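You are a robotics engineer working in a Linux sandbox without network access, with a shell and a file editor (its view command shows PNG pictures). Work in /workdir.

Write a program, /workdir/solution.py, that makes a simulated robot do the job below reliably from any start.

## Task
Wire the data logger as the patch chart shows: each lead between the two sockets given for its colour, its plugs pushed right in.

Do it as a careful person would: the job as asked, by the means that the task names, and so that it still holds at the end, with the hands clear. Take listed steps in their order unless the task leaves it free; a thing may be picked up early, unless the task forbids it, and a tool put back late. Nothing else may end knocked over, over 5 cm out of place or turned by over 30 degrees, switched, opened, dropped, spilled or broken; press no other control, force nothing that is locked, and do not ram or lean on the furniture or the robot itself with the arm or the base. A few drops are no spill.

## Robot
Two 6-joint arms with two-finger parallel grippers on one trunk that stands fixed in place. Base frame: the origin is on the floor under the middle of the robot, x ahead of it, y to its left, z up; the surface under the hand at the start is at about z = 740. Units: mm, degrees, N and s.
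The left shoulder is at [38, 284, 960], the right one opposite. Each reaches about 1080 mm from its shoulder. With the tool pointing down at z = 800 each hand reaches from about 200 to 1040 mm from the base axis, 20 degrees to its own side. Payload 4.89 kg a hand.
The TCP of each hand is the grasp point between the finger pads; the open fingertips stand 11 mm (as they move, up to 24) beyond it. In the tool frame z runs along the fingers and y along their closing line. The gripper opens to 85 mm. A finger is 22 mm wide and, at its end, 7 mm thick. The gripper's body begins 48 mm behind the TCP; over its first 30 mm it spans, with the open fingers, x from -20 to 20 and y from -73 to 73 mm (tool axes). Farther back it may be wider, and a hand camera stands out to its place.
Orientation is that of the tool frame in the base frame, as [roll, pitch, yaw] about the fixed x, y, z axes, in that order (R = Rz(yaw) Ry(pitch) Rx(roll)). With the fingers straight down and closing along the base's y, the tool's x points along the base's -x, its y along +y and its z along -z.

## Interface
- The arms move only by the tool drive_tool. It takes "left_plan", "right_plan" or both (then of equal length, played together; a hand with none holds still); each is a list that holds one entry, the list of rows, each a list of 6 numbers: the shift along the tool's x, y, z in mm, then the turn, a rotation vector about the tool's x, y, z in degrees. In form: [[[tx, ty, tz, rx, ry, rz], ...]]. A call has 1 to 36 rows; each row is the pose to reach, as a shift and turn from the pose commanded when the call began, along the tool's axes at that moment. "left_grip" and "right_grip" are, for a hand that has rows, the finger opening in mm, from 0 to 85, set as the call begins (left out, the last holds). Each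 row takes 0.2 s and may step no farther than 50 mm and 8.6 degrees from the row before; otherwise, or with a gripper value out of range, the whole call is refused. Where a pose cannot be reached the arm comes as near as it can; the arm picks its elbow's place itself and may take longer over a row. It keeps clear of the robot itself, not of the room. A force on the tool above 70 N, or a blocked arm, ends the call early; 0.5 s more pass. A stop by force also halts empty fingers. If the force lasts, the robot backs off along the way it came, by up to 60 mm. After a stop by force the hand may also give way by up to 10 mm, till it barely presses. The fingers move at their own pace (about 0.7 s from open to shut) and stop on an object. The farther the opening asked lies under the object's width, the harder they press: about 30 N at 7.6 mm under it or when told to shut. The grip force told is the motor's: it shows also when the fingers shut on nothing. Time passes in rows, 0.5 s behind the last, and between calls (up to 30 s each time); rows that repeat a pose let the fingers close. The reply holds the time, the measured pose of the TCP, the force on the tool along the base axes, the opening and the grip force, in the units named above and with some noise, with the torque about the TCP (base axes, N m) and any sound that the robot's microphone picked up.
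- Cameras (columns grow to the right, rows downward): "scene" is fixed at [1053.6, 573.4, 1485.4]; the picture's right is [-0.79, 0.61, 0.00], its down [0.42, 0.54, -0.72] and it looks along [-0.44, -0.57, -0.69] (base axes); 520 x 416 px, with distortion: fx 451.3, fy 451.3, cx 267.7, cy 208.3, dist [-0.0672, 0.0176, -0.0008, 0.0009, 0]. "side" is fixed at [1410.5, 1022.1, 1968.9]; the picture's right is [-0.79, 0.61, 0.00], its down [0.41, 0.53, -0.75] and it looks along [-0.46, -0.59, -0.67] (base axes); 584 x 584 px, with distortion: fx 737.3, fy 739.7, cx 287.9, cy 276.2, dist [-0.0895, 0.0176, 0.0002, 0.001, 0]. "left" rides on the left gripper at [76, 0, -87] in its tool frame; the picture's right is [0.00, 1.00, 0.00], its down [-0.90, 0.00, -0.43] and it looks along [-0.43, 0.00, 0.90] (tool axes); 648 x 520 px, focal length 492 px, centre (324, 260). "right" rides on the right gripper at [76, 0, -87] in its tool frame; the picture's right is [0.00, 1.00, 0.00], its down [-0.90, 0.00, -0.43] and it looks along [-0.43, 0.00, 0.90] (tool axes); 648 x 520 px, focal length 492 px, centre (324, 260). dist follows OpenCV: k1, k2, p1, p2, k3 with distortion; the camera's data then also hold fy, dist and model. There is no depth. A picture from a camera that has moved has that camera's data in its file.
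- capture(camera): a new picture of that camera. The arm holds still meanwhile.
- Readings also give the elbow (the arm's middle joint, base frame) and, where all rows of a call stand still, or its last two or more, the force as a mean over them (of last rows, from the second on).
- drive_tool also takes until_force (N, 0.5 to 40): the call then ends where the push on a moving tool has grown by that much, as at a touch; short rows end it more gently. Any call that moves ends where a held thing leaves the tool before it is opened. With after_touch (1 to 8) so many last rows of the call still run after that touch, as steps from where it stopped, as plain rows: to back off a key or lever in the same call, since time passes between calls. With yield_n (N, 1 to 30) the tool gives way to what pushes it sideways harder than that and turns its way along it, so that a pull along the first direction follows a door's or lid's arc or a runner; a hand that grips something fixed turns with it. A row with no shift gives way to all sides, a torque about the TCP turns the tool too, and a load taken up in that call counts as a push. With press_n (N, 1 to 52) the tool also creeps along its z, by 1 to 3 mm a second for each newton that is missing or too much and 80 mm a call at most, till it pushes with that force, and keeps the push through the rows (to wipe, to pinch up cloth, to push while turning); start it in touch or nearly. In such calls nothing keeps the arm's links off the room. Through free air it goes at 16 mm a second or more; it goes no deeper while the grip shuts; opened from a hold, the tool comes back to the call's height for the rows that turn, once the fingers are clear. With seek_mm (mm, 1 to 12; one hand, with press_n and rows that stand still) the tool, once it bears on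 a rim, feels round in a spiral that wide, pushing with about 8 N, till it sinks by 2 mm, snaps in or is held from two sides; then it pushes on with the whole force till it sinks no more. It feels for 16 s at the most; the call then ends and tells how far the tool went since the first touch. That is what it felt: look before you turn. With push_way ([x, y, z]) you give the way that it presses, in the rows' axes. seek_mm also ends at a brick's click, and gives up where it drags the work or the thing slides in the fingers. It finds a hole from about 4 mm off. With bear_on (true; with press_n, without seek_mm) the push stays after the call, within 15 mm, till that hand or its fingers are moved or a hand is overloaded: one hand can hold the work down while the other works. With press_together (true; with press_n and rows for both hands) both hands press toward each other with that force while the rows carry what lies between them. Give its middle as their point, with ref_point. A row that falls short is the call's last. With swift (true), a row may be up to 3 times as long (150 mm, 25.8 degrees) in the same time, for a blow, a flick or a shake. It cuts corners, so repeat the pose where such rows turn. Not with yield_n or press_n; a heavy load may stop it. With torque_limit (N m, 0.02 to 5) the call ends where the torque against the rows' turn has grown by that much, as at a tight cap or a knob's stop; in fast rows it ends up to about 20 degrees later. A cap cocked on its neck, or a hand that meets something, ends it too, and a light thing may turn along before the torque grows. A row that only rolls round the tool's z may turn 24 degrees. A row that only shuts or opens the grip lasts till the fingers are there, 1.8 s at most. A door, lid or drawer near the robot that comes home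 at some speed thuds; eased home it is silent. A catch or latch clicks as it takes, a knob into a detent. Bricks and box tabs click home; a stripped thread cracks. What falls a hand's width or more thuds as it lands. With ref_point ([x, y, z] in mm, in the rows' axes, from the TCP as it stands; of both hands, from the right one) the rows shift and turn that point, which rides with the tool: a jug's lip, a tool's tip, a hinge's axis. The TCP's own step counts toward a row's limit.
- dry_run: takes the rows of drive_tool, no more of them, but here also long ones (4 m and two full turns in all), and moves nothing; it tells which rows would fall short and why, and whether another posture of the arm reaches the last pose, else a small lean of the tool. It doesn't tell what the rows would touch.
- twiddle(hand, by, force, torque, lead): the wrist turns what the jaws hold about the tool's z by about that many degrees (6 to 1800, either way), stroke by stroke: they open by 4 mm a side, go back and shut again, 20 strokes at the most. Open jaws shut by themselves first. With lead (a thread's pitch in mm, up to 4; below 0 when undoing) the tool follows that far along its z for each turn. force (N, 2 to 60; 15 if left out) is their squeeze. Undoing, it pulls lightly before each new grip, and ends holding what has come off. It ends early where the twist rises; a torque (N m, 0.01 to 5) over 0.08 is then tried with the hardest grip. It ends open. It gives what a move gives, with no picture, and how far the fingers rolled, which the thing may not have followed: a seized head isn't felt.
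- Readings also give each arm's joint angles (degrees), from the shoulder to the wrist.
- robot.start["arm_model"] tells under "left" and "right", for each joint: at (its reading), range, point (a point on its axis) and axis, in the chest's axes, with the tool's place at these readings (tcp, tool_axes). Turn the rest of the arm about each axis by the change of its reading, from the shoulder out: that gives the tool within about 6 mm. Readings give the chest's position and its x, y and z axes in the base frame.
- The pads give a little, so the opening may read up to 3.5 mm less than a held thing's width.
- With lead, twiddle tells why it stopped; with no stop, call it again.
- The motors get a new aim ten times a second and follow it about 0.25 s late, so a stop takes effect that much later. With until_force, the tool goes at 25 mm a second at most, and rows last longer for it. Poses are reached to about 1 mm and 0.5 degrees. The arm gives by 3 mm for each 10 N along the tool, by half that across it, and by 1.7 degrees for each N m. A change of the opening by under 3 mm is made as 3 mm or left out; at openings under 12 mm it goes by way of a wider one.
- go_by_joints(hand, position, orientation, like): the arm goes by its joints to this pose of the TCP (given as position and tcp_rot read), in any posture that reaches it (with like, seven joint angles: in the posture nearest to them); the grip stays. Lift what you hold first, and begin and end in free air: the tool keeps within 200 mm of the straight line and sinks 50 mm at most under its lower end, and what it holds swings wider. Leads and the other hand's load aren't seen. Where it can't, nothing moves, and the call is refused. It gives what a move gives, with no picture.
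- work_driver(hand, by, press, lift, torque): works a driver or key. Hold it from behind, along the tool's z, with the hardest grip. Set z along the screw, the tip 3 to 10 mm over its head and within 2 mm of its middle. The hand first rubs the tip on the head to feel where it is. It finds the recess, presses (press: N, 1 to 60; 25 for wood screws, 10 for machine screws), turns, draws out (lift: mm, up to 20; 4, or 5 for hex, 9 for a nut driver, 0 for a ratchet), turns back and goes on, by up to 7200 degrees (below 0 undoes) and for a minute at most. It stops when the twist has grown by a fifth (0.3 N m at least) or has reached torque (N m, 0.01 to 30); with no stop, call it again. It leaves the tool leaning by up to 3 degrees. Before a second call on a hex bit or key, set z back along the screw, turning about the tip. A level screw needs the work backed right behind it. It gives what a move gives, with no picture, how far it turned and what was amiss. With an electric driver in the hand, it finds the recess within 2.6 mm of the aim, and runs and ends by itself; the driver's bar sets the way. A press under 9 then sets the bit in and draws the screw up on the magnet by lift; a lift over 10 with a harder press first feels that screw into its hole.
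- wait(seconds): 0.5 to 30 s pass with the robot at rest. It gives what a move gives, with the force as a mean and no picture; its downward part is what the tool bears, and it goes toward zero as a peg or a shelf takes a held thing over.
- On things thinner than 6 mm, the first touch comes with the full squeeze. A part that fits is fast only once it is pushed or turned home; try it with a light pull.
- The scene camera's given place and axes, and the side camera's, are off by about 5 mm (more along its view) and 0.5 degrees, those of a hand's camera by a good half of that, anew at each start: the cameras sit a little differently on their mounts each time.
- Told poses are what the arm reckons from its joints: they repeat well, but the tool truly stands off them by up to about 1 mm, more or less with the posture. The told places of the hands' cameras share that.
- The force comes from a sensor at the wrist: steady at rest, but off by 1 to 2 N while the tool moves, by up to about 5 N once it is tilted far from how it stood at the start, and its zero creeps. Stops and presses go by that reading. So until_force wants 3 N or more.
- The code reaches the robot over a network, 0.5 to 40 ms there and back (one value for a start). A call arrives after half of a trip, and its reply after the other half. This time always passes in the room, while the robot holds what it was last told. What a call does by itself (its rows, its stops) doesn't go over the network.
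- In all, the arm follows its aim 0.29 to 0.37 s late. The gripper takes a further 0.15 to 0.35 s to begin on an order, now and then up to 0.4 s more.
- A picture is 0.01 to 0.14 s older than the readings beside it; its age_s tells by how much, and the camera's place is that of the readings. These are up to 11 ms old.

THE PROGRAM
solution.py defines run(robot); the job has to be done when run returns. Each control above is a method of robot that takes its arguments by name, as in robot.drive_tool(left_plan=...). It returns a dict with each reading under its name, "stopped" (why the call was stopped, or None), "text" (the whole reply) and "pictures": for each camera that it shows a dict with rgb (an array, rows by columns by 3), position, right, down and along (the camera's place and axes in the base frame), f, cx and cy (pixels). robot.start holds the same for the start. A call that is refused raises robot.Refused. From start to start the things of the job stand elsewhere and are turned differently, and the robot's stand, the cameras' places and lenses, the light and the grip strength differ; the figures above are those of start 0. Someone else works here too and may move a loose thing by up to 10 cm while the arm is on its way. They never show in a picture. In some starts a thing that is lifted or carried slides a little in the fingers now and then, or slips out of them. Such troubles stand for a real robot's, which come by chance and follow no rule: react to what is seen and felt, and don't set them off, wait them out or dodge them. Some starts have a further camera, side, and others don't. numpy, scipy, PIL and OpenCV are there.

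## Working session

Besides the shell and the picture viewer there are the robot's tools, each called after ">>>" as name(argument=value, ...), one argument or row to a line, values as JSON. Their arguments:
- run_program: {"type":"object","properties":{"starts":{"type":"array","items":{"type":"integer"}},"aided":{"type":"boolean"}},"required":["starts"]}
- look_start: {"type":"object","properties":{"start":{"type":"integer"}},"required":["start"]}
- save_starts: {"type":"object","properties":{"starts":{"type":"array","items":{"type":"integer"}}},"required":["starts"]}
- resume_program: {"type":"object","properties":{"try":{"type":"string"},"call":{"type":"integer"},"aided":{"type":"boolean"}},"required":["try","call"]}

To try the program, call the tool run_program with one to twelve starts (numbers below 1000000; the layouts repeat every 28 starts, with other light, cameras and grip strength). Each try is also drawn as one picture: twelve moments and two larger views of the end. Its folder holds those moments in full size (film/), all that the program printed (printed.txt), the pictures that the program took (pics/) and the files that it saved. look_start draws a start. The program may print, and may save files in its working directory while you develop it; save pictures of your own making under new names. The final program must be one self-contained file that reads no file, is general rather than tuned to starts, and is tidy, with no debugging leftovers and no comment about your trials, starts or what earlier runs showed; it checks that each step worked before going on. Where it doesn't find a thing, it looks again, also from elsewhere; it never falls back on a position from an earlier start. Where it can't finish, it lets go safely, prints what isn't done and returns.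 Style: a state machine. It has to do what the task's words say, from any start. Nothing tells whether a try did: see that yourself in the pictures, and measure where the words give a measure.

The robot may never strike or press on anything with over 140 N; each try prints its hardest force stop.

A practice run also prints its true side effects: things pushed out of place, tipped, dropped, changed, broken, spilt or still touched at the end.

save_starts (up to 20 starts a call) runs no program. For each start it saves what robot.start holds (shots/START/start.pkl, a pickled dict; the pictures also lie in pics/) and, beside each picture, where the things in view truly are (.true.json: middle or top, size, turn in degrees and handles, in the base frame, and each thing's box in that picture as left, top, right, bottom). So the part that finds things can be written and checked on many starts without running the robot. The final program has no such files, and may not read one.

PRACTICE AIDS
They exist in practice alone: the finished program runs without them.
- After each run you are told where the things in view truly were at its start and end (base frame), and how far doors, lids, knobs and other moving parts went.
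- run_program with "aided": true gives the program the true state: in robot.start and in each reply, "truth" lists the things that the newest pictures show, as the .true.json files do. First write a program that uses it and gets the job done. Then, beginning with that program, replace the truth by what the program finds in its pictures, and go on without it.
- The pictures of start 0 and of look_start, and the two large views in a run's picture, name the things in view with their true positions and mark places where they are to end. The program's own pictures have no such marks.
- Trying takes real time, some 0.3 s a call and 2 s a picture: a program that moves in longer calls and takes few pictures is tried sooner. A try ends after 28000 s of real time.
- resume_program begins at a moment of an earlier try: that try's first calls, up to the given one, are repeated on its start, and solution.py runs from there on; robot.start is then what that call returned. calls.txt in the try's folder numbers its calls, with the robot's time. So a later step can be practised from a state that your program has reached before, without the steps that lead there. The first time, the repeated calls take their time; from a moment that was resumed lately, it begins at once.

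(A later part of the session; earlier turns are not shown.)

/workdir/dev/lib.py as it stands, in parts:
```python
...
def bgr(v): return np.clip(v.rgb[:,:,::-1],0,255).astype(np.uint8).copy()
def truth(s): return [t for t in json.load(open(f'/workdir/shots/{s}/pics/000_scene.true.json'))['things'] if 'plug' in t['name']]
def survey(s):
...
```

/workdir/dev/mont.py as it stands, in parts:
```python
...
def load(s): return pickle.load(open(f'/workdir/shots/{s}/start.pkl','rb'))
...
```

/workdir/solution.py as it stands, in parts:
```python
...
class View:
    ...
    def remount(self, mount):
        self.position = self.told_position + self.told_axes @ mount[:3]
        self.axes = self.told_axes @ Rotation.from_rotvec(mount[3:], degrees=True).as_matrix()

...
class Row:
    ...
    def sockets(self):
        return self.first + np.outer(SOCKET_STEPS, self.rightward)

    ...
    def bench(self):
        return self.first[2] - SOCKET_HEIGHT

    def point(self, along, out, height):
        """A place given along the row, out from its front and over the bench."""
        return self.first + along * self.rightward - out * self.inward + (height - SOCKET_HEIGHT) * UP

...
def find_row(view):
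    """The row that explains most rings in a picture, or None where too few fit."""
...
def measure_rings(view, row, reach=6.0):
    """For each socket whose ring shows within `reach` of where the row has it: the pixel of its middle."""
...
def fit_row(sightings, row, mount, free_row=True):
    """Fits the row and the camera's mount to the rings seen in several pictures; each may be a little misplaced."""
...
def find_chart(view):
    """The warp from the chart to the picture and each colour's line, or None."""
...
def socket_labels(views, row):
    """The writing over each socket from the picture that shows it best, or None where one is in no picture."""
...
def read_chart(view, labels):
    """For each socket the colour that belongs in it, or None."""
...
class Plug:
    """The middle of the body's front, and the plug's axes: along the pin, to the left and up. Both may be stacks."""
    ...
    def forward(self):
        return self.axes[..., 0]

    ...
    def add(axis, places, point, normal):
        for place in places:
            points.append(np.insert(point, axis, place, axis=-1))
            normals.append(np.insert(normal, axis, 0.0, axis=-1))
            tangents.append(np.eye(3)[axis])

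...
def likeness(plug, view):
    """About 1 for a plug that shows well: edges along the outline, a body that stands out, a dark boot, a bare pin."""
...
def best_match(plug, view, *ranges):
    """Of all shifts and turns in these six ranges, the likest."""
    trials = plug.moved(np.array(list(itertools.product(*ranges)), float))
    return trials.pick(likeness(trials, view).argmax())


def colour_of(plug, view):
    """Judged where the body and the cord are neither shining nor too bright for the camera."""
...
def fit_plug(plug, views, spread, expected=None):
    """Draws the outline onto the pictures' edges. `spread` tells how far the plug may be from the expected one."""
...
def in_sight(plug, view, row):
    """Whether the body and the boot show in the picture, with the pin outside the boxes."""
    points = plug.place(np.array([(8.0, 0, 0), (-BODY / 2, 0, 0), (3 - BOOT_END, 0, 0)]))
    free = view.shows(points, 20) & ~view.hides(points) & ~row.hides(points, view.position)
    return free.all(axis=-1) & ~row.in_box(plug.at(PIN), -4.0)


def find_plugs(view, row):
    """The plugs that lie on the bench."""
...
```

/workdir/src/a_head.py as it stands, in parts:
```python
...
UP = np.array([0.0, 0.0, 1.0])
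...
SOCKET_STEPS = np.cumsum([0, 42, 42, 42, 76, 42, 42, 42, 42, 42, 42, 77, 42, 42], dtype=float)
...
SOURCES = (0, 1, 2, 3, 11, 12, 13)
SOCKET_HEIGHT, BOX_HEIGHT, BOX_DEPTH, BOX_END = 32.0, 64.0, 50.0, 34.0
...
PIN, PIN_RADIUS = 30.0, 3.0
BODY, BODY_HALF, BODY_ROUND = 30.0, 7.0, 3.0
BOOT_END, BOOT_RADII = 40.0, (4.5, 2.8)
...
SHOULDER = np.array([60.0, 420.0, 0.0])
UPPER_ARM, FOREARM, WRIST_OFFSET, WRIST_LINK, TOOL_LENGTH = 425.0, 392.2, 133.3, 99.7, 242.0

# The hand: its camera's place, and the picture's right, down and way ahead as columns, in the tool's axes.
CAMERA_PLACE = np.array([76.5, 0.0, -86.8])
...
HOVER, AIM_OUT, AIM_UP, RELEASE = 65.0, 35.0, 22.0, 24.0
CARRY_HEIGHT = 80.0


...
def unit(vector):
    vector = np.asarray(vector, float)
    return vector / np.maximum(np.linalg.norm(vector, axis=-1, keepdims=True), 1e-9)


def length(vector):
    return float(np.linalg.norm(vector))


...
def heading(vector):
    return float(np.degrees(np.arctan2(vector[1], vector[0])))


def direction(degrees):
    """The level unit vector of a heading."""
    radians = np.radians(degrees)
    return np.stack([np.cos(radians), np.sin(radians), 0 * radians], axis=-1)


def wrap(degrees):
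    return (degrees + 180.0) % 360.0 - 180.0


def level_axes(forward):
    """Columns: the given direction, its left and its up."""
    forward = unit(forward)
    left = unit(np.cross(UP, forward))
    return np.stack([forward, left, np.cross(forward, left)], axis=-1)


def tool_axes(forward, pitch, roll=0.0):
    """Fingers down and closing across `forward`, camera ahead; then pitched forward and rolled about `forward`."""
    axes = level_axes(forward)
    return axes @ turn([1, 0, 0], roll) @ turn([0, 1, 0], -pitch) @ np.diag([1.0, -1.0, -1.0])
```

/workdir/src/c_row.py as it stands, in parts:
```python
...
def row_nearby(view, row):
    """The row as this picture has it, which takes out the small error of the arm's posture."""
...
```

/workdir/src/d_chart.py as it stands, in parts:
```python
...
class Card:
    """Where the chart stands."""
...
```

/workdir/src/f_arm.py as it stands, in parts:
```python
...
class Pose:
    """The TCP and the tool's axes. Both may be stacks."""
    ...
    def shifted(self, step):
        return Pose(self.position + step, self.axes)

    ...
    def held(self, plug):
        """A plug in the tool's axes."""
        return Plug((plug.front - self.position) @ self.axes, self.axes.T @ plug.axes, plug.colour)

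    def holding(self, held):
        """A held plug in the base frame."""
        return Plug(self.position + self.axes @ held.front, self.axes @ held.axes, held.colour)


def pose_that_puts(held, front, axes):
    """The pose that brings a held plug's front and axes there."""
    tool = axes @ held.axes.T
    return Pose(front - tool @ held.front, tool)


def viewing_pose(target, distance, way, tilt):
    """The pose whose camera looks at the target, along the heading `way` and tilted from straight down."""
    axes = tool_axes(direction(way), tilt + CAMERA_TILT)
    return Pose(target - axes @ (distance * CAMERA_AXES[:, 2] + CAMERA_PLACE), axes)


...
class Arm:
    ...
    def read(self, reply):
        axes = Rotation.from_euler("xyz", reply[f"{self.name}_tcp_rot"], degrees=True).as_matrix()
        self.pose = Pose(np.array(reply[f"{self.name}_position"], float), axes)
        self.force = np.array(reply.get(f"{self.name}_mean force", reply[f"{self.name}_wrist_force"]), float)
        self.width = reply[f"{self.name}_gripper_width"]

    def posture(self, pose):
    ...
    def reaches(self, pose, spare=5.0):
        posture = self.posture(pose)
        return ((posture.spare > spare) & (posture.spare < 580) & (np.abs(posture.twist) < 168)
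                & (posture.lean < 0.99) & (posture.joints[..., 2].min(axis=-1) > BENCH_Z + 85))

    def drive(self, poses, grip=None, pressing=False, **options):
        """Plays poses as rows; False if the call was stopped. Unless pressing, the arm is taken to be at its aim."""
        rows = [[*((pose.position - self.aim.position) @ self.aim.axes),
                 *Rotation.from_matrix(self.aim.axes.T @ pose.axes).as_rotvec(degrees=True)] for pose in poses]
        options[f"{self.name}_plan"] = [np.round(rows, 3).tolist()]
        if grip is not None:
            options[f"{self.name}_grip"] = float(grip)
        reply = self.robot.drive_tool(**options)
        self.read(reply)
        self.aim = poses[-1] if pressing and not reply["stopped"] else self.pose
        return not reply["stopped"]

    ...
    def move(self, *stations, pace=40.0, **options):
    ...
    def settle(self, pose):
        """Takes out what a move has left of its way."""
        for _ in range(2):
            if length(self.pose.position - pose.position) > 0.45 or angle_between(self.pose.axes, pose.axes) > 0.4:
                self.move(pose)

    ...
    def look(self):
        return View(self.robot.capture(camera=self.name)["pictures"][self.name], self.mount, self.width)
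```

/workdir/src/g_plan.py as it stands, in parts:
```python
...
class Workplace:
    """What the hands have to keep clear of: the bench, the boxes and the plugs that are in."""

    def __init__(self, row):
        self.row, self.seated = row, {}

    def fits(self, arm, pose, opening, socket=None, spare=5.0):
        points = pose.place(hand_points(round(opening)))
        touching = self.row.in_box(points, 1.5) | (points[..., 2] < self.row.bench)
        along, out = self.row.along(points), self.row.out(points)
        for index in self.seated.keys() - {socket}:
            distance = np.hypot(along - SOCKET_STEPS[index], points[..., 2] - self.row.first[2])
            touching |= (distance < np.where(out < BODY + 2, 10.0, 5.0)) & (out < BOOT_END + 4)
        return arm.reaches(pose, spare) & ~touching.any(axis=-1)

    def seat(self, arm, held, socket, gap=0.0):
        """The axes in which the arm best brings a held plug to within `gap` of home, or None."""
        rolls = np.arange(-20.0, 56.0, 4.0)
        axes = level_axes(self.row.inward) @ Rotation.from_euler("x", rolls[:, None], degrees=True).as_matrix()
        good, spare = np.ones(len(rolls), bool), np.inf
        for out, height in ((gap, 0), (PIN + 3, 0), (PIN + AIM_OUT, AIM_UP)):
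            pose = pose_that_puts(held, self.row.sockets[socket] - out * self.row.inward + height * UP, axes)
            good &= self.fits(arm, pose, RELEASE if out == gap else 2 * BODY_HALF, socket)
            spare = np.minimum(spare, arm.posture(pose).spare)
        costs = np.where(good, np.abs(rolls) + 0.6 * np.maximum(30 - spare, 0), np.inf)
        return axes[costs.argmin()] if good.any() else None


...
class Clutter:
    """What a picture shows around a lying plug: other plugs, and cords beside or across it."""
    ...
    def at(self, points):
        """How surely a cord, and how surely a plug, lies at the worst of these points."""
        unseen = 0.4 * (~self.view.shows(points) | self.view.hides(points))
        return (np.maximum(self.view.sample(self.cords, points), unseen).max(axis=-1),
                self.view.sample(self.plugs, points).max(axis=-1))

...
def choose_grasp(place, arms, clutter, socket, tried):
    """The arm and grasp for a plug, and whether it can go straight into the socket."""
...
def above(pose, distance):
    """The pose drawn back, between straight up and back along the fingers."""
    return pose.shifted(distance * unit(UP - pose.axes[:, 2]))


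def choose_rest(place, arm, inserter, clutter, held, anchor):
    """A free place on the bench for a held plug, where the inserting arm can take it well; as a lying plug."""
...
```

```bash
cd /workdir && cut -c1-150 runs/005_start0/printed.txt | sed -n 8,90p
```

```text
left_tcp_rot: [-180.0, -39.9, -89.9]
left_wrist_force: [0.0, 0.4, 1.7]
left_moment: [-0.07, 0.03, 0.02]
left_gripper_width: 13.7
left_gripper_force: 0.1
left_joint angles: [6.8, 37.3, 0.0, 118.3, 161.3, 50.4, 98.9]
left_elbow: [315.0, 383.0, 1298.0]
right_position: [514.5, -223.3, 1014.8]
right_tcp_rot: [-180.0, 0.0, -180.0]
right_wrist_force: [0.0, 0.6, 1.1]
right_moment: [-0.07, 0.0, 0.01]
right_gripper_width: 85.1
right_gripper_force: 0.0
right_joint angles: [7.7, 0.8, 0.0, 108.3, 109.1, 90.0, 7.7]
right_elbow: [65.1, -412.0, 1384.8]
left joints allow a turn about the tool's z of: [270.0, -70.0]
chest position: [-0.0, -0.0, 960.0]
chest axes: [[1.0, 0.0, 0.0], [0.0, 1.0, 0.0], [0.0, 0.0, 1.0]]
stopped in row 6 (left hand): the force on the tool changed by as much as was asked; the commanded pose now lies on the row's line, as far along as th
left t 7.8 cmd [560.  70. 790.] at [560.2  70.  789.8] err 0.3 rot 0.0 f [-0.2  0.5  1.2] w 28.3 0.1 None []
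left t 8.9 cmd [560.  70. 775.] at [559.9  70.2 774.5] err 0.5 rot 0.1 f [-0.8  0.8  2.3] w 28.3 0.1 None []
left t 10.5 cmd [560.  70. 755.] at [560.2  70.  768.2] err 13.2 rot 0.0 f [-0.4  0.5  2.5] w 28.3 0.1 stopped in row 5 (left hand): the force on the 
time: 10.5
left_position: [560.2, 70.0, 768.2]
left_tcp_rot: [-180.0, -39.9, -89.9]
left_wrist_force: [-0.4, 0.5, 2.5]
left_moment: [-0.02, -0.04, 0.07]
left_gripper_width: 28.3
left_gripper_force: 0.1
left_joint angles: [6.8, 37.0, 0.0, 118.3, 160.9, 50.4, 98.9]
left_elbow: [313.0, 383.0, 1300.0]
right_position: [514.5, -223.2, 1014.8]
right_tcp_rot: [-180.0, 0.1, -180.0]
right_wrist_force: [0.0, 0.4, 1.1]
right_moment: [-0.06, 0.0, 0.01]
right_gripper_width: 85.1
right_gripper_force: 0.1
right_joint angles: [7.7, 0.8, 0.0, 108.3, 109.1, 90.0, 7.7]
right_elbow: [65.1, -412.0, 1384.8]
left joints allow a turn about the tool's z of: [270.0, -70.0]
chest position: [-0.0, -0.0, 960.0]
chest axes: [[1.0, 0.0, 0.0], [0.0, 1.0, 0.0], [0.0, 0.0, 1.0]]
stopped in row 5 (left hand): the force on the tool changed by as much as was asked; the commanded pose now lies on the row's line, as far along as th
left t 11.6 cmd [560.  70. 800.] at [560.   70.3 799.7] err 0.4 rot 0.0 f [-0.7  1.1  1.3] w 28.3 0.1 None []
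left t 13.1 cmd [670.2  12.  816.6] at [669.7  11.7 816.2] err 0.7 rot 0.2 f [-0.6  1.7  1.2] w 28.3 0.1 None []
left t 14.8 cmd [670.2  12.  766.6] at [670.1  11.8 766.2] err 0.5 rot 0.1 f [0.2 1.2 1.5] w 28.3 0.1 None []
left t 17.1 cmd [670.2  12.  766.6] at [670.1  11.8 766.2] err 0.5 rot 0.1 f [0.3 1.3 1.9] w 14.1 29.4 None []
left t 18.6 cmd [670.2  12.  816.6] at [669.8  11.9 816.4] err 0.5 rot 0.1 f [-0.5  1.7  0.5] w 14.1 30.1 None []
[{'name': 'red plug', 'centre': [664.0, -9.0, 797.0], 'size': [14.0, 14.0, 70.0], 'yaw': 166.0, 'tilt': 90, 'foot_top_z': [790.0, 804.0]}, {'name': 'r
left t 20.1 cmd [732.7 -15.3 815.1] at [732.3 -15.7 814.5] err 0.8 rot 0.4 f [-0.3  0.3  0.9] w 14.1 29.1 None []
left t 21.9 cmd [732.7 -25.3 790.1] at [731.6 -26.  789.8] err 1.3 rot 0.4 f [-0.4  0.7  1.1] w 14.1 29.6 None []
[{'name': 'red plug', 'centre': [731.0, -48.0, 771.0], 'size': [14.0, 14.0, 70.0], 'yaw': 180.0, 'tilt': 90, 'foot_top_z': [763.0, 778.0]}, {'name': '
left t 23.2 cmd [732.7 -28.3 790.1] at [732.2 -28.7 789.9] err 0.7 rot 0.4 f [-0.7  1.1  2. ] w 14.1 29.8 None []
left t 24.5 cmd [732.7 -30.3 790.1] at [732.6 -30.  789.6] err 0.6 rot 0.4 f [-1.   1.   1.3] w 14.1 29.4 None []
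left t 25.8 cmd [732.7 -32.3 790.1] at [732.5 -32.2 790.2] err 0.3 rot 0.4 f [-0.4  2.8  1.4] w 14.1 29.5 None []
left t 27.1 cmd [732.7 -34.3 790.1] at [732.6 -32.8 790.7] err 1.6 rot 0.3 f [1.7 5.6 3. ] w 14.1 30.3 None []
left t 28.4 cmd [732.7 -36.3 790.1] at [733.8 -35.4 790.9] err 1.7 rot 0.5 f [2.8 3.3 3.7] w 14.1 29.4 None []
left t 29.6 cmd [732.7 -38.3 790.1] at [733.9 -37.9 791. ] err 1.6 rot 0.4 f [2.5 2.7 2.9] w 14.1 30.1 None []
left t 30.9 cmd [732.7 -40.3 790.1] at [733.3 -38.9 790.9] err 1.8 rot 0.5 f [4.5 3.2 3.2] w 14.1 29.7 None []
left t 32.2 cmd [732.7 -44.3 790.1] at [733.7 -41.9 790.9] err 2.7 rot 0.4 f [2.4 5.3 3.3] w 14.1 29.8 None []
left t 33.5 cmd [732.7 -48.3 790.1] at [733.8 -46.4 791.2] err 2.5 rot 0.3 f [2.7 5.5 2.8] w 14.1 30.0 None []
left t 34.8 cmd [732.7 -52.3 790.1] at [733.7 -49.2 791.5] err 3.6 rot 0.3 f [2.2 9.  3.9] w 14.1 29.5 None []
left t 36.1 cmd [732.7 -54.3 790.1] at [733.7 -49.6 791.4] err 5.0 rot 0.3 f [ 1.1 12.   5.7] w 14.1 29.9 None []
left t 37.4 cmd [732.7 -56.3 790.1] at [733.9 -50.5 791.2] err 6.0 rot 0.2 f [-0.3 16.   5.9] w 14.1 29.8 None []
left t 38.7 cmd [732.7 -57.3 790.1] at [733.8 -50.9 791.3] err 6.6 rot 0.3 f [ 0.5 18.5  5.9] w 14.1 29.8 None []
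left t 40.0 cmd [732.7 -58.3 790.1] at [734.  -51.1 791.3] err 7.4 rot 0.4 f [ 0.2 19.5  5.7] w 14.1 29.9 None []
left t 41.3 cmd [732.7 -59.3 790.1] at [734.1 -51.6 791.4] err 8.0 rot 0.4 f [-0.7 22.1  5.6] w 14.1 29.6 None []
left t 42.6 cmd [732.7 -60.3 790.1] at [733.9 -54.9 791.5] err 5.7 rot 0.3 f [ 0.3 15.   3.8] w 14.1 29.9 None []
left t 43.9 cmd [732.7 -61.3 790.1] at [733.9 -55.7 791.6] err 5.9 rot 0.4 f [ 0.8 15.   2.2] w 14.1 29.5 None []
left t 45.2 cmd [732.7 -62.3 790.1] at [733.9 -56.6 791.5] err 6.0 rot 0.4 f [ 1.  16.1  2.5] w 14.1 29.8 None []
left t 46.5 cmd [732.7 -63.3 790.1] at [733.7 -57.9 791.6] err 5.7 rot 0.4 f [ 0.8 16.3  2.4] w 14.1 30.2 None []
left t 47.8 cmd [732.7 -64.3 790.1] at [733.7 -57.9 791.6] err 6.7 rot 0.4 f [ 0.7 15.9  2.5] w 14.1 29.6 None []
left t 49.1 cmd [732.7 -65.3 790.1] at [733.8 -59.3 791.4] err 6.3 rot 0.4 f [ 1.  15.8  2.5] w 14.1 29.5 None []
[{'name': 'red plug', 'centre': [734.0, -81.0, 772.0], 'size': [14.0, 14.0, 70.0], 'yaw': -180.0, 'tilt': 90, 'foot_top_z': [765.0, 779.0]}, {'name': 
left t 50.2 cmd [733.8 -59.3 791.4] at [734.  -59.2 791.2] err 0.3 rot 0.2 f [1.2 2.7 0. ] w 14.1 29.9 None []
left t 52.5 cmd [733.8 -59.3 791.4] at [733.4 -60.  791.4] err 0.8 rot 0.2 f [-0.6  0.9  1.9] w 27.9 0.0 None []
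left t 54.0 cmd [733.8 -49.3 841.4] at [733.4 -49.4 841.6] err 0.5 rot 0.2 f [-0.8  0.9  1.6] w 27.9 0.2 None []
[{'name': 'red plug', 'centre': [734.0, -81.0, 772.0], 'size': [14.0, 14.0, 70.0], 'yaw': -180.0, 'tilt': 90, 'foot_top_z': [765.0, 779.0]}, {'name': 
left t 55.4 cmd [ 7.726e+02 -1.000e-01  8.166e+02] at [771.8   0.  816.5] err 0.8 rot 0.3 f [-0.3  0.9  0.8] w 27.9 0.1 None []
left t 57.1 cmd [ 7.726e+02 -1.000e-01  7.666e+02] at [ 7.723e+02 -3.000e-01  7.665e+02] err 0.4 rot 0.3 f [-0.2  0.7  1.9] w 27.9 0.1 None []
left t 59.4 cmd [ 7.726e+02 -1.000e-01  7.666e+02] at [ 7.723e+02 -2.000e-01  7.666e+02] err 0.3 rot 0.3 f [-0.3  1.   2. ] w 14.1 30.0 None []
left t 60.9 cmd [ 7.726e+02 -1.000e-01  8.166e+02] at [ 7.723e+02 -4.000e-01  8.162e+02] err 0.6 rot 0.3 f [-0.6  0.4  0.3] w 14.1 29.8 None []
[{'name': 'red plug', 'centre': [734.0, -81.0, 772.0], 'size': [14.0, 14.0, 70.0], 'yaw': -180.0, 'tilt': 90, 'foot_top_z': [765.0, 779.0]}, {'name': 
```

```bash
cd /workdir && ls runs/008_start2/pics | head; cat runs/008_start2/pics/$(ls runs/008_start2/pics | grep json | tail -1); head -20 runs/008_start2/calls.txt; tail -5 runs/008_start2/printed.txt; python - <<'E'
import json
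for t in json.load(open('/workdir/shots/0/pics/000_scene.true.json'))['things']: print(t)
E
df -h /workdir | tail -1
```

```text
000_left.json
000_left.png
000_right.json
000_right.png
000_scene.json
000_scene.png
000_side.json
000_side.png
004_left.json
004_left.png
{"position": [649.2, -32.9, 935.3], "right": [-1.0, -0.0006, -0.0019], "down": [-0.0001, 0.9666, -0.2561], "along": [0.0019, -0.2561, -0.9666], "f": 492.1, "cx": 324.0, "cy": 260.0, "age_s": 0.045}1 3.3 s drive_tool
2 7.5 s drive_tool
3 7.6 s capture
4 9.9 s drive_tool
5 9.9 s capture
6 12.7 s drive_tool
7 12.7 s capture
8 14.7 s drive_tool
9 14.7 s capture
10 16.9 s drive_tool
11 16.9 s capture
12 19.1 s drive_tool
13 19.1 s capture
0 True err 1.1 tw -147 5 [978.4 -88.  771.3] -89.78 [-1.4   4.42 -3.61  0.12 -0.2  -0.  ]
0 True err 1.0 tw -95 7 [978.9 -87.5 772.4] -89.82 [-2.46  3.88 -4.93  0.11 -0.14  0.02]
0 True err 0.7 tw -51 5 [979.1 -87.2 773.7] -89.89 [-2.97  3.81 -6.25  0.17 -0.1   0.06]
0 True err 1.0 tw -109 5 [979.3 -87.1 773.6] -89.86 [-3.13  3.84 -6.12  0.17 -0.1   0.05]
WIRING rygbyrbgogppog
{'name': 'green lead', 'centre': [940.0, 157.0, 743.0], 'corners': [[911.0, 220.0, 744.0], [920.0, 72.0, 747.0], [973.0, 72.0, 747.0], [951.0, 225.0, 745.0]], 'top_z': 747.0, 'box': [137, 318, 211, 392]}
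{'name': 'green plug', 'centre': [974.0, 39.0, 747.0], 'size': [14.0, 14.0, 70.0], 'yaw': -178.0, 'tilt': 90, 'foot_top_z': [740.0, 754.0], 'box': [120, 309, 140, 335]}
{'name': 'green plug', 'centre': [922.0, 39.0, 747.0], 'size': [14.0, 14.0, 70.0], 'yaw': -176.0, 'tilt': 90, 'foot_top_z': [740.0, 754.0], 'box': [144, 295, 165, 320]}
{'name': 'yellow lead', 'centre': [877.0, 190.0, 742.0], 'corners': [[833.0, 105.0, 747.0], [888.0, 109.0, 747.0], [908.0, 253.0, 735.0], [873.0, 258.0, 736.0]], 'top_z': 747.0, 'box': [187, 307, 243, 393]}
{'name': 'yellow plug', 'centre': [879.0, 77.0, 747.0], 'size': [14.0, 14.0, 70.0], 'yaw': 165.0, 'tilt': 89, 'foot_top_z': [740.0, 754.0], 'box': [177, 295, 190, 325]}
{'name': 'yellow plug', 'centre': [828.0, 72.0, 747.0], 'size': [14.0, 14.0, 70.0], 'yaw': 170.0, 'tilt': 90, 'foot_top_z': [740.0, 754.0], 'box': [196, 281, 213, 308]}
{'name': 'blue lead', 'centre': [771.0, 100.0, 743.0], 'corners': [[725.0, 24.0, 747.0], [775.0, 11.0, 747.0], [806.0, 158.0, 742.0], [764.0, 168.0, 742.0]], 'top_z': 747.0, 'box': [209, 256, 261, 322]}
{'name': 'blue plug', 'centre': [767.0, -21.0, 747.0], 'size': [14.0, 14.0, 70.0], 'yaw': 165.0, 'tilt': 90, 'foot_top_z': [740.0, 754.0], 'box': [199, 240, 212, 264]}
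{'name': 'blue plug', 'centre': [716.0, -8.0, 747.0], 'size': [14.0, 14.0, 70.0], 'yaw': 165.0, 'tilt': 90, 'foot_top_z': [740.0, 754.0], 'box': [221, 233, 235, 256]}
{'name': 'red lead', 'centre': [667.0, 112.0, 743.0], 'corners': [[622.0, 35.0, 747.0], [672.0, 23.0, 747.0], [702.0, 172.0, 742.0], [662.0, 183.0, 742.0]], 'top_z': 747.0, 'box': [252, 236, 306, 298]}
{'name': 'red plug', 'centre': [665.0, -9.0, 747.0], 'size': [14.0, 14.0, 70.0], 'yaw': 166.0, 'tilt': 90, 'foot_top_z': [740.0, 754.0], 'box': [240, 223, 254, 245]}
{'name': 'red plug', 'centre': [614.0, 3.0, 747.0], 'size': [14.0, 14.0, 70.0], 'yaw': 166.0, 'tilt': 90, 'foot_top_z': [740.0, 754.0], 'box': [261, 216, 275, 238]}
{'name': 'purple lead', 'centre': [548.0, 83.0, 743.0], 'corners': [[533.0, 150.0, 742.0], [521.0, -2.0, 747.0], [573.0, -3.0, 747.0], [569.0, 150.0, 742.0]], 'top_z': 747.0, 'box': [281, 207, 340, 258]}
{'name': 'purple plug', 'centre': [572.0, -36.0, 747.0], 'size': [14.0, 14.0, 70.0], 'yaw': 179.0, 'tilt': 90, 'foot_top_z': [740.0, 754.0], 'box': [263, 201, 282, 219]}
{'name': 'purple plug', 'centre': [520.0, -35.0, 747.0], 'size': [14.0, 14.0, 70.0], 'yaw': 179.0, 'tilt': 90, 'foot_top_z': [740.0, 754.0], 'box': [279, 192, 299, 209]}
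{'name': 'orange lead', 'centre': [496.0, 181.0, 743.0], 'corners': [[441.0, 111.0, 747.0], [490.0, 92.0, 747.0], [540.0, 236.0, 741.0], [507.0, 249.0, 741.0]], 'top_z': 747.0, 'box': [334, 219, 384, 278]}
/dev/vda        252G  1.9G   80G   3% /
```

```bash
cd /workdir && python - <<'E'
import json
zs=set()
for s in range(28):
    if s==13: continue
    T=json.load(open(f'/workdir/shots/{s}/pics/000_scene.true.json'))['things']
    zs|={t['centre'][2] for t in T if 'plug' in t['name']}
print(zs)
p='src/g_plan.py';s=open(p).read()
s=s.replace('''    """What the hands have to keep clear of: the bench, the boxes and the plugs that are in."""

    def __init__(self, row):
        self.row, self.seated = row, {}
''','''    """What the arms have to keep clear of: the bench, the boxes, the chart and the plugs that are in."""

    def __init__(self, row):
        self.row, self.card, self.seated = row, None, set()

    def room(self, arm, pose):
        """How far the arm's links stay from the chart."""
        joints = arm.posture(pose).joints
        links = np.linspace(joints[..., :-1, :], joints[..., 1:, :], 10)
        return self.card.distance(links).min(axis=(0, -1)) - LINK_RADIUS if self.card else np.inf
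''')
s=s.replace('''        along, out = self.row.along(points), self.row.out(points)
        for index in self.seated.keys() - {socket}:''','''        if self.card:
            touching |= self.card.distance(points) < 25
        along, out = self.row.along(points), self.row.out(points)
        for index in self.seated - {socket}:''')
s=s.replace("return arm.reaches(pose, spare) & ~touching.any(axis=-1)","return arm.reaches(pose, spare) & (self.room(arm, pose) > 0) & ~touching.any(axis=-1)")
s=s.replace("spare = np.minimum(spare, arm.posture(pose).spare)","spare = np.minimum(spare, np.minimum(arm.posture(pose).spare, 10 + self.room(arm, pose)))")
open(p,'w').write(s)
p='src/a_head.py';s=open(p).read()
s=s.replace("133.3, 99.7, 242.0\n","133.3, 99.7, 242.0\nLINK_RADIUS = 56.0\n")
s=s.replace("CARRY_HEIGHT = 80.0\n","CARRY_HEIGHT, TRAVEL_HEIGHT = 80.0, 115.0\nHOME_GAP, MOST_ATTEMPTS = 1.6, 12\n")
open(p,'w').write(s)
p='src/f_arm.py';s=open(p).read()
s=s.replace('''        reply = self.robot.drive_tool(**options)
''','''        reply = self.robot.drive_tool(**options)
''')
open(p,'w').write(s)
E
cat > src/h_job.py <<'E'


# ---------------------------------------------------------------- the job

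class Job:
    """The state machine: each state is a method that returns the next one, or None at the end."""

    def __init__(self, robot):
        self.arms = Arm(robot, "left"), Arm(robot, "right")
        self.arm, self.place, self.sightings, self.overviews = self.arms[0], None, [], []
        self.wiring, self.loose, self.attempts, self.tried = {}, [], Counter(), []
        self.socket = self.plug = self.clutter = self.grasp = self.direct = self.inserter = None
        self.held = self.seat = self.row_here = None
        self.inspections = 0

    @property
    def row(self):
        return self.place.row

    @property
    def colour(self):
        return self.wiring[self.socket]

    # ------------------------------------------------------------ moving and looking

    def park(self, arm):
        rest = Pose(np.array([300.0, 330.0 * arm.side, 1250.0]), tool_axes([-1, 0, 0], 0))
        stations = [Pose(np.array([*arm.pose.position[:2], rest.position[2]]), rest.axes)]
        if self.place:
            stations = [self.raised(arm.pose, TRAVEL_HEIGHT), self.doorstep(arm)]
        arm.move(*stations, rest)

    def doorstep(self, arm):
        """The pose, well in front of the chart, by which an arm comes to the boxes and leaves them."""
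        return Pose(self.row.point(SOCKET_STEPS[-1] - 100, 150, 280), tool_axes(self.row.inward, 10))

    def use(self, arm):
        """Changes to this arm; its camera's place is measured on the sockets the first time."""
        if arm is not self.arm:
            self.park(self.arm)
            self.arm = arm
            arm.move(self.doorstep(arm))
        if not arm.calibrated:
            sightings = []
            for along, distance, way, tilt in ((400, 280, 0, 30), (250, 260, 25, 28), (330, 170, 0, 15)):
                view = self.look_at(self.row.point(along, 20, 20), distance, way, tilt)
                sightings += [(view, rings) for rings in [measure_rings(view, self.row, 9.0)] if rings]
            if sightings:
                _, arm.mount = fit_row(sightings, self.row, arm.mount, free_row=False)
            arm.calibrated = True

    def raised(self, pose, height):
        return pose.shifted(UP * max(self.row.bench + height - pose.position[2], 0.0))

    def travel(self, pose, **options):
        """Takes the empty hand to a pose, over the boxes and the cords."""
        start = self.arm.pose
        return self.arm.move(self.raised(start, TRAVEL_HEIGHT), self.raised(pose, TRAVEL_HEIGHT), pose, **options)

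    def look_at(self, target, distance, way, tilt, opening=85.0):
        """A picture of the target from as nearly this side as the arm can reach."""
        changes = sorted(itertools.product((0, 20, -20, 40, -40, 60, -60), (0, 10, 20), (0, 40, 80, 160)),
                         key=lambda change: abs(change[0]) / 20 + change[1] / 8 + change[2] / 20)
        for swing, lean, nearer in changes:
            aim = target + nearer * unit((self.arm.shoulder - target) * [1, 1, 0])
            pose = viewing_pose(aim, distance, self.row.yaw + way + swing, tilt + lean)
            if self.place.fits(self.arm, pose, opening):
                self.travel(pose, grip=opening)
                break
        return self.arm.look()

    def note_plugs(self, view):
        """The loose plugs in a picture; they replace what was known of that part of the bench."""
        plugs = find_plugs(view, self.row)
        self.loose = plugs + [old for old in self.loose if not in_sight(old, view, self.row)
                              and all(length(old.front - new.front) > 15 for new in plugs)]
        return plugs

    def best_of(self, plugs):
        """Of the wanted colour, the plug that lies on its socket's side of the lead."""
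        mate = next(other for other, colour in self.wiring.items() if colour == self.colour and other != self.socket)
        return min((plug for plug in plugs if plug.colour == self.colour), default=None,
                   key=lambda plug: np.sign(mate - self.socket) * self.row.along(plug.at(-BOOT_END)))

    def pose_at(self, gap, height=0.0):
        """The pose that holds the plug's body this far before the socket."""
        front = self.row_here.sockets[self.socket] - gap * self.row.inward + height * UP
        return pose_that_puts(self.held, front, self.seat)

    def gap(self):
        return self.row_here.out(self.arm.pose.holding(self.held).front)

    def seated_plug(self, view, row, socket, gaps):
        """The plug that stands in a socket in this picture, or None."""
        home = Plug(row.sockets[socket], level_axes(row.inward), self.wiring[socket])
        plug = best_match(home, view, -gaps, (-1.5, 0, 1.5), [0], (-30, -15, 0, 15, 30, 45), [0], [0])
        plug = fit_plug(plug, [view], (2, 1, 0.3, 5, 1, 1))
        return plug if likeness(plug, view) > 0.4 and colour_of(plug, view) == plug.colour else None

    # ------------------------------------------------------------ states: getting to know the bench

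    def find_boxes(self):
        self.park(self.arms[1])
        for x, y, way, pitch in ((680, 380, -90, 78), (680, 250, -90, 70), (520, 380, -70, 78), (680, 450, -105, 84)):
            self.arm.move(Pose(np.array([x, y, 1060.0]), tool_axes(direction(way), pitch)), grip=85)
            view = self.arm.look()
            row = find_row(view)
            if row and len(measure_rings(view, row, 9.0)) > 5:
                self.place = Workplace(row)
                self.refine_row(view)
                return self.read_wiring
        return self.finish

    def refine_row(self, view):
        rings = measure_rings(view, self.row, 9.0)
        if rings:
            self.sightings.append((view, rings))
            self.place.row, self.arm.mount = fit_row(self.sightings, self.row, self.arm.mount)

    def read_wiring(self):
        for along, distance, way in ((310, 620, 0), (310, 520, 10), (420, 600, -10), (200, 600, 20)):
            chart_view = self.look_at(self.row.point(along, -170, 110), distance, way, 54)
            self.refine_row(chart_view)
            chart = find_chart(chart_view)
            if chart is None:
                continue
            views = []
            for place, reach, side, tilt in (((80, 40, 10), 280, 35, 28), ((310, 40, 10), 270, 0, 30),
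                                             ((540, 40, 10), 280, -35, 28), ((330, 10, 20), 180, 0, 15)):
                views.append(self.look_at(self.row.point(*place), reach, side + way, tilt))
                self.refine_row(views[-1])
            for view in (chart_view, *views):
                view.remount(self.arm.mount)
            self.arm.calibrated, self.place.card = True, Card(chart_view, chart[0])
            labels = socket_labels(views, self.row)
            self.wiring = labels and read_chart(chart_view, *chart, labels) or {}
            if self.wiring:
                for view in views[:3]:
                    self.note_plugs(view)
                return self.choose
        return self.finish

    # ------------------------------------------------------------ states: picking a plug up

    def choose(self):
        """Lead after lead, the far socket first: the hand has to lean over the sockets nearer to the robot."""
        def rank(socket):
            source = next(other for other in SOURCES if self.wiring[other] == self.wiring[socket])
            return self.attempts[socket] // 6, source, socket

        empty = [socket for socket in self.wiring
                 if socket not in self.place.seated and self.attempts[socket] < MOST_ATTEMPTS]
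        if not empty:
            return self.inspect
        socket = min(empty, key=rank)
        if socket != self.socket:
            self.socket, self.tried = socket, []
        self.attempts[socket] += 1
        self.plug = self.best_of(self.loose)
        return self.study if self.plug else self.search

    def search(self):
        """Looks over the bench, from the lead's sockets outward, each time from another side."""
        self.use(self.arms[0])
        middle = np.mean([SOCKET_STEPS[socket] for socket, colour in self.wiring.items() if colour == self.colour])
        way, tilt = ((0, 15), (25, 25), (-25, 8), (-40, 25))[self.attempts[self.socket] % 4]
        places = itertools.product(np.arange(-30, 700, 170), (100, 240))
        for along, out in sorted(places, key=lambda place: np.hypot(place[0] - middle, 2.5 * (place[1] - 100))):
            self.plug = self.best_of(self.note_plugs(self.look_at(self.row.point(along, out, 0), 290, way, tilt)))
            if self.plug:
                return self.study
        return self.choose

    def study(self):
        """Looks closely at the plug and what lies around it, and decides how to take it."""
        self.use(self.arms[0])
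        way, tilt = ((0, 12), (20, 20), (-20, 5))[(self.attempts[self.socket] - 1) % 3]
        view = self.look_at(self.plug.at(-BODY / 2), 220, way, tilt)
        plugs = self.note_plugs(view)
        plug = self.best_of(plugs)
        if plug is None:
            self.loose = [old for old in self.loose if old is not self.plug]
            return self.search
        self.plug, self.clutter = plug, Clutter(view, plug, [other for other in plugs if other is not plug])
        choice = choose_grasp(self.place, self.arms, self.clutter, self.socket, self.tried)
        if choice is None:
            return self.choose
        arm, self.grasp, self.direct, self.inserter = choice
        self.use(arm)
        return self.approach

    def approach(self):
        """A last look from just above tells whether the plug still lies there."""
        self.travel(above(self.grasp.pose(self.plug), HOVER), grip=self.grasp.opening)
        view = self.arm.look()
        plug = best_match(self.plug, view, np.arange(-6, 7, 2), np.arange(-4.5, 5, 1.5), [0], [0], [0], (-6, -3, 0, 3, 6))
        plug = fit_plug(plug, [view], (3, 3, 0.5, 0.1, 1, 6))
        if likeness(plug, view) < 0.5 or colour_of(plug, view) != self.colour:
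            return self.choose
        self.plug = plug
        return self.grip

    def grip(self):
        self.tried.append(self.grasp)
        arm, pose = self.arm, self.grasp.pose(self.plug)
        arm.move(above(pose, 25))
        landed = arm.move(pose, pace=5, until_force=7)
        if arm.pose.position[2] - pose.position[2] > 4:
            return self.let_go
        if landed:
            arm.settle(pose)
        else:
            arm.move(arm.pose.shifted(0.7 * UP))
        arm.grip(0)
        narrowest, widest = (12.5, 19.0) if self.grasp.on_body else (2.0, 9.0)
        if not narrowest < arm.width < widest:
            return self.let_go
        self.direct &= arm.width < 15.2
        self.loose = [old for old in self.loose if length(old.front - self.plug.front) > 12]
        expected = pose.holding(self.grasp.held(self.plug))
        self.held = arm.pose.held(expected)
        if self.direct:
            view = arm.look()
            plug = best_match(expected, view, np.arange(-5, 5.1), (-1, 0, 1), [0], [0], [0], (-2, 0, 2))
            self.held = arm.pose.held(fit_plug(plug, [view], (3, 1.5, 0.8, 0.1, 1.5, 2)))
        return self.lift

    def lift(self):
        """Draws the plug out from under the cords that lie on its front part, then raises it."""
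        arm, ahead = self.arm, self.clutter.crossings[self.clutter.crossings > self.grasp.along]
        stations = [arm.pose]
        if len(ahead):
            stations = [arm.pose.shifted(1.5 * UP - (PIN + 10 - ahead.min()) * self.plug.forward)]
        height = CARRY_HEIGHT if self.direct else 40.0
        if not arm.move(*stations, stations[0].shifted((height - BODY_HALF) * UP), pace=8, until_force=14):
            return self.put_down
        return self.carry if self.direct else self.put_down

    def put_down(self):
        """Lays the plug where it can be taken well; the place is chosen in the last picture of the bench."""
        arm = self.arm
        mates = [socket for socket in self.place.seated if self.wiring[socket] == self.colour]
        anchor = self.row.sockets[mates[0]] if mates else self.plug.front
        rest = choose_rest(self.place, arm, self.inserter, self.clutter, self.held, anchor) or self.plug
        pose = pose_that_puts(self.held, rest.front + 0.5 * UP, rest.axes)
        rise = max(arm.pose.position[2] - pose.position[2], 10.0)
        if not arm.move(pose.shifted(rise * UP), pace=8, until_force=14):
            pose = Pose(np.array([*arm.pose.position[:2], pose.position[2]]), pose.axes)
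        arm.move(pose, pace=5, until_force=7)
        self.loose.append(arm.pose.holding(self.held))
        return self.let_go

    def let_go(self):
        self.arm.grip(max(RELEASE, self.grasp.opening))
        self.arm.move(above(self.arm.pose, HOVER), pace=15)
        return self.choose

    # ------------------------------------------------------------ states: putting it in

    def carry(self):
        self.row_here, self.seat = self.row, self.place.seat(self.arm, self.held, self.socket)
        if self.seat is None:
            return self.put_down
        over = self.pose_at(PIN + AIM_OUT, CARRY_HEIGHT - SOCKET_HEIGHT)
        if not self.arm.move(over, self.pose_at(PIN + AIM_OUT, AIM_UP), pace=10, until_force=14):
            return self.put_down
        return self.aim

    def aim(self):
        """Measures the socket and the held plug in one picture."""
        arm = self.arm
        if arm.width < BODY_HALF:
            return self.let_go
        view, expected = arm.look(), arm.pose.holding(self.held)
        self.row_here = row_nearby(view, self.row)
        plug = best_match(expected, view, np.arange(-8, 8.1), [0], (-4, -2, 0, 2, 4), [0], (-10, 0, 10), [0])
        plug = fit_plug(plug, [view], (3, 1, 1.0, 0.1, 2.5, 1.5), expected)
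        if likeness(plug, view) < 0.35:
            return self.put_down
        self.held = arm.pose.held(plug)
        self.seat = self.place.seat(arm, self.held, self.socket)
        return self.put_down if self.seat is None else self.enter

    def enter(self):
        """Brings the pin into the hole, and feels for the hole where the pin meets the rim."""
        arm, gate = self.arm, self.pose_at(PIN + 3)
        if not arm.move(self.pose_at(PIN + 10, 4), gate, pace=6, until_force=10):
            return self.withdraw
        arm.settle(gate)
        arm.move(self.pose_at(PIN - 16), pace=3, until_force=9)
        if self.gap() > PIN - 8:
            arm.move(arm.pose.shifted((self.gap() - PIN - 1.5) * self.row.inward))
            arm.drive([arm.aim] * 2, press_n=14, seek_mm=6, push_way=list(self.row.inward @ arm.aim.axes))
        return self.withdraw if self.gap() > PIN - 8 else self.push

    def withdraw(self):
        out = self.arm.pose.shifted(min(self.gap() - PIN - 15, 0) * self.row.inward)
        self.arm.move(out, out.shifted((CARRY_HEIGHT - SOCKET_HEIGHT) * UP), pace=10)
        return self.put_down

    def push(self):
        """Aims past home, so that the arm's give makes the force."""
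        arm = self.arm
        arm.move(arm.pose.shifted((self.gap() + 11) * self.row.inward), pace=3, until_force=36, pressing=True)
        arm.move(arm.pose.shifted(arm.aim.position @ self.row.inward * 0 * self.row.inward)) if False else None
        arm.move(arm.pose)
        return self.check

    def check(self):
        """Lets go and looks whether the plug stands in its socket, and how far."""
        arm = self.arm
        arm.grip(RELEASE)
        arm.move(arm.pose.shifted(12 * UP - 4 * self.row.inward), arm.pose.shifted(45 * UP - 35 * self.row.inward), pace=15)
        view = arm.look()
        self.row_here = row_nearby(view, self.row)
        plug = self.seated_plug(view, self.row_here, self.socket, np.arange(-1.0, PIN - 4))
        if plug is None:
            return self.choose
        self.plug = plug
        self.place.seated.add(self.socket)
        return self.choose

    def inspect(self):
        return self.finish

    def finish(self):
        if self.place:
            self.park(self.arm)
        missing = [f"{self.wiring[socket]} plug in socket {socket + 1}" for socket in sorted(self.wiring)
                   if socket not in self.place.seated]
        if not self.wiring:
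            print("Not done: the boxes or the chart could not be made out; no lead is plugged in.")
        elif missing:
            print("Not done:", ", ".join(missing))


def run(robot):
    job = Job(robot)
    state = job.find_boxes
    while state:
        state = state()
E
sed -i '/if False else None/d' src/h_job.py
cat > dev/hook.py <<'E'


# ---- development hook
import pickle, time as _time
np.set_printoptions(precision=1, suppress=True, linewidth=200)
_LOG = open("log.txt", "w"); _SNAP = []; _G = dict(truth=None, t=0, n=0, short=[])
def _log(*a): print(*a, file=_LOG, flush=True)
class _Spy:
    def __init__(s, r): s._r = r; s.start = r.start; s.Refused = r.Refused
    def __getattr__(s, name):
        f = getattr(s._r, name)
        def g(**k):
            o = f(**k); _G["n"] += 1
            if name == "capture":
                _G["truth"] = o.get("truth"); _log(f"   #{_G['n']} capture")
            else:
                _G["t"] = o["time"]; h = "left" if "left_plan" in k else "right"
                extra = [l for l in o["text"].splitlines() if any(w in l for w in ("sound", "click", "heard", "since the first", "thud", "left the"))]
                _log(f"   #{_G['n']} t{o['time']} {h[0]} rows{len(k.get(h+'_plan',[[]])[0])}", {a: b for a, b in k.items() if "plan" not in a and a != "push_way"} or "", o[h + "_position"], "f", o.get(h + "_mean force", o[h + "_wrist_force"]), "w", o[h + "_gripper_width"], o[h + "_gripper_force"], (o["stopped"] or "")[:75], *extra)
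            return o
        return g
def _true(plug):
    T = _G["truth"]
    if not T: return ""
    T = T["things"] if isinstance(T, dict) else T
    T = [t for t in T if t["name"] == f"{plug.colour} plug"]
    if not T: return ""
    t = min(T, key=lambda t: length(np.array(t["centre"]) - plug.at(-5)))
    e = (plug.at(-5) - np.array(t["centre"])) @ level_axes(plug.forward)
    return f"ERR {e} yaw {wrap(heading(plug.forward) - t['yaw'] - 90):.1f} tilt est {np.degrees(np.arcsin(plug.forward[2])):.1f} true {90 - t['tilt']} at {t['centre']}"
def run(robot):
    job = Job(_Spy(robot)); state = job.find_boxes; t0 = _time.time(); trace = []
    while state:
        name = state.__name__; c0 = _time.process_time()
        _log(f"[{name}] t={_G['t']}")
        state = state()
        j = job
        if name == "read_wiring" and j.place: _log(j.row, j.arm.mount, "".join(j.wiring[i][0] for i in sorted(j.wiring)), [(p.colour, p.front.round().tolist()) for p in j.loose])
        if name == "choose" and j.socket is not None: _log("=== socket", j.socket, j.colour, "attempt", j.attempts[j.socket]); trace.append(f"\n{j.socket}{j.colour[0]}:")
        else: trace.append(name[:4])
        if name == "study" and state == j.approach: _log("  ", j.arm.name, j.grasp, "direct", j.direct, "crossings", j.clutter.crossings, j.plug.front, f"{heading(j.plug.forward):.0f}", _true(j.plug))
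        if name == "approach": _log("  ", j.plug.front, _true(j.plug))
        if name in ("grip", "aim") and j.held is not None and state != j.let_go: _log("   held", j.held.front, j.held.forward * 57.3, _true(j.arm.pose.holding(j.held)), "rowshift", j.row_here and j.row_here.first - j.row.first)
        if name in ("enter", "push", "reseat"): _log(f"   gap {j.gap():.1f}")
        if name == "check": _log(f"   seen gap {j.row_here.out(j.plug.front):.1f}", j.socket in j.place.seated, _true(j.plug), j.row_here.first - j.row.first); trace.append(f"{j.row_here.out(j.plug.front):.1f}")
        _log(f"   cpu {_time.process_time() - c0:.1f}")
        _SNAP.append(dict(state=name, n=_G["n"], socket=j.socket, arm=j.arm.name, mount=j.arm.mount, width=j.arm.width, pose=(j.arm.pose.position, j.arm.pose.axes), row=j.place and (j.row.first, j.row.yaw), row_here=j.row_here and j.row_here.first,
                          plug=j.plug and (j.plug.front, j.plug.axes, j.plug.colour), held=j.held and (j.held.front, j.held.axes, j.held.colour), truth=_G["truth"], seated=j.place and set(j.place.seated)))
        pickle.dump(_SNAP, open("snap.pkl", "wb"))
    open("trace.txt", "w").write(" ".join(trace) + "\n")
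    print("seated", job.place and len(job.place.seated), "attempts", sum(job.attempts.values()), "sim", _G["t"], "real", round(_time.time() - t0))
E
cat > dev/build.sh <<'E'
cd /workdir; if [ "$1" = final ]; then cat src/*.py > solution.py; else cat src/*.py dev/hook.py > solution.py; fi; python -c "import ast;ast.parse(open('/workdir/solution.py').read())"; wc -l solution.py
E
sh dev/build.sh
```

```text
{747.0}
1407 solution.py
```

>>> run_program(
  starts=[0,1],
  aided=true,
)

```text
start 0: the program ran to its end; ended at 1094 s after 598 calls; force stops 0; side effects: none; picture: runs/009_start0/film.png
truly, at the start (base frame, mm): green lead middle [940.0, 157.0, 743.0]; green plug middle [974.0, 39.0, 747.0], turned -178.0 degrees; green plug middle [922.0, 39.0, 747.0], turned -176.0 degrees; yellow lead middle [877.0, 190.0, 742.0]; yellow plug middle [879.0, 77.0, 747.0], turned 165.0 degrees; yellow plug middle [828.0, 72.0, 747.0], turned 170.0 degrees; blue lead middle [771.0, 100.0, 743.0]; blue plug middle [767.0, -21.0, 747.0], turned 165.0 degrees; blue plug middle [716.0, -8.0, 747.0], turned 165.0 degrees; red lead middle [667.0, 112.0, 743.0]; red plug middle [665.0, -9.0, 747.0], turned 166.0 degrees; red plug middle [614.0, 3.0, 747.0], turned 166.0 degrees; purple lead middle [548.0, 83.0, 743.0]; purple plug middle [572.0, -36.0, 747.0], turned 179.0 degrees; purple plug middle [520.0, -35.0, 747.0], turned 179.0 degrees; orange lead middle [496.0, 181.0, 743.0]
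truly, at the end (base frame, mm): green lead middle [772.0, -11.0, 763.0]; green plug middle [894.0, -83.0, 772.0], turned -180.0 degrees; green plug middle [650.0, -83.0, 772.0], turned -11.0 degrees; yellow lead middle [733.0, 11.0, 756.0]; yellow plug middle [859.0, 34.0, 747.0], turned -55.0 degrees; yellow plug middle [776.0, -83.0, 772.0], turned -180.0 degrees; blue lead middle [767.0, 9.0, 782.0]; blue plug middle [852.0, -83.0, 772.0], turned -180.0 degrees; blue plug middle [692.0, -83.0, 772.0], turned 180.0 degrees; red lead middle [862.0, 11.0, 766.0]; red plug middle [978.0, -83.0, 772.0], turned -180.0 degrees; red plug middle [734.0, -83.0, 772.0], turned 180.0 degrees; purple lead middle [500.0, 31.0, 753.0]; purple plug middle [524.0, -83.0, 772.0], turned 180.0 degrees; purple plug middle [447.0, -83.0, 772.0], turned 180.0 degrees; orange lead middle [506.0, 22.0, 756.0]
Not done: yellow plug in socket 2
seated 13 attempts 45 sim 1094.4 real 1528

start 1: the program ran to its end; ended at 1471 s after 818 calls; force stops 1, the hardest at 85 N; side effects: none; picture: runs/009_start1/film.png
truly, at the start (base frame, mm): green lead middle [900.0, 208.0, 741.0]; green plug middle [966.0, 106.0, 747.0], turned -160.0 degrees; green plug middle [917.0, 88.0, 747.0], turned -160.0 degrees; yellow lead middle [869.0, 118.0, 743.0]; yellow plug middle [912.0, 2.0, 747.0], turned 178.0 degrees; yellow plug middle [860.0, 4.0, 747.0], turned 178.0 degrees; blue lead middle [696.0, 115.0, 744.0]; blue plug middle [779.0, 27.0, 747.0], turned -154.0 degrees; blue plug middle [734.0, 0.0, 747.0], turned -149.0 degrees; red lead middle [670.0, 120.0, 746.0]; red plug middle [683.0, -1.0, 747.0], turned 173.0 degrees; red plug middle [631.0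, 6.0, 747.0], turned 174.0 degrees; purple lead middle [589.0, 140.0, 743.0]; purple plug middle [573.0, 20.0, 747.0], turned 160.0 degrees; purple plug middle [524.0, 38.0, 747.0], turned 160.0 degrees; orange lead middle [428.0, 159.0, 743.0]
truly, at the end (base frame, mm): green lead middle [878.0, 37.0, 748.0]; green plug middle [894.0, -75.0, 772.0], turned -180.0 degrees; green plug middle [947.0, -36.0, 747.0], turned -123.0 degrees; yellow lead middle [859.0, -35.0, 747.0]; yellow plug middle [943.0, -61.0, 747.0], turned -139.0 degrees; yellow plug middle [936.0, -83.0, 772.0], turned 180.0 degrees; blue lead middle [772.0, 28.0, 756.0]; blue plug middle [852.0, -83.0, 772.0], turned -180.0 degrees; blue plug middle [692.0, -83.0, 772.0], turned 180.0 degrees; red lead middle [854.0, 12.0, 754.0]; red plug middle [978.0, -83.0, 772.0], turned -180.0 degrees; red plug middle [734.0, -83.0, 772.0], turned 180.0 degrees; purple lead middle [498.0, 31.0, 762.0]; purple plug middle [524.0, -83.0, 772.0], turned 180.0 degrees; purple plug middle [447.0, -65.0, 772.0], turned -179.0 degrees; orange lead middle [499.0, 20.0, 759.0]
Not done: yellow plug in socket 5, green plug in socket 8
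seated 12 attempts 42 sim 1470.5 real 2107
```

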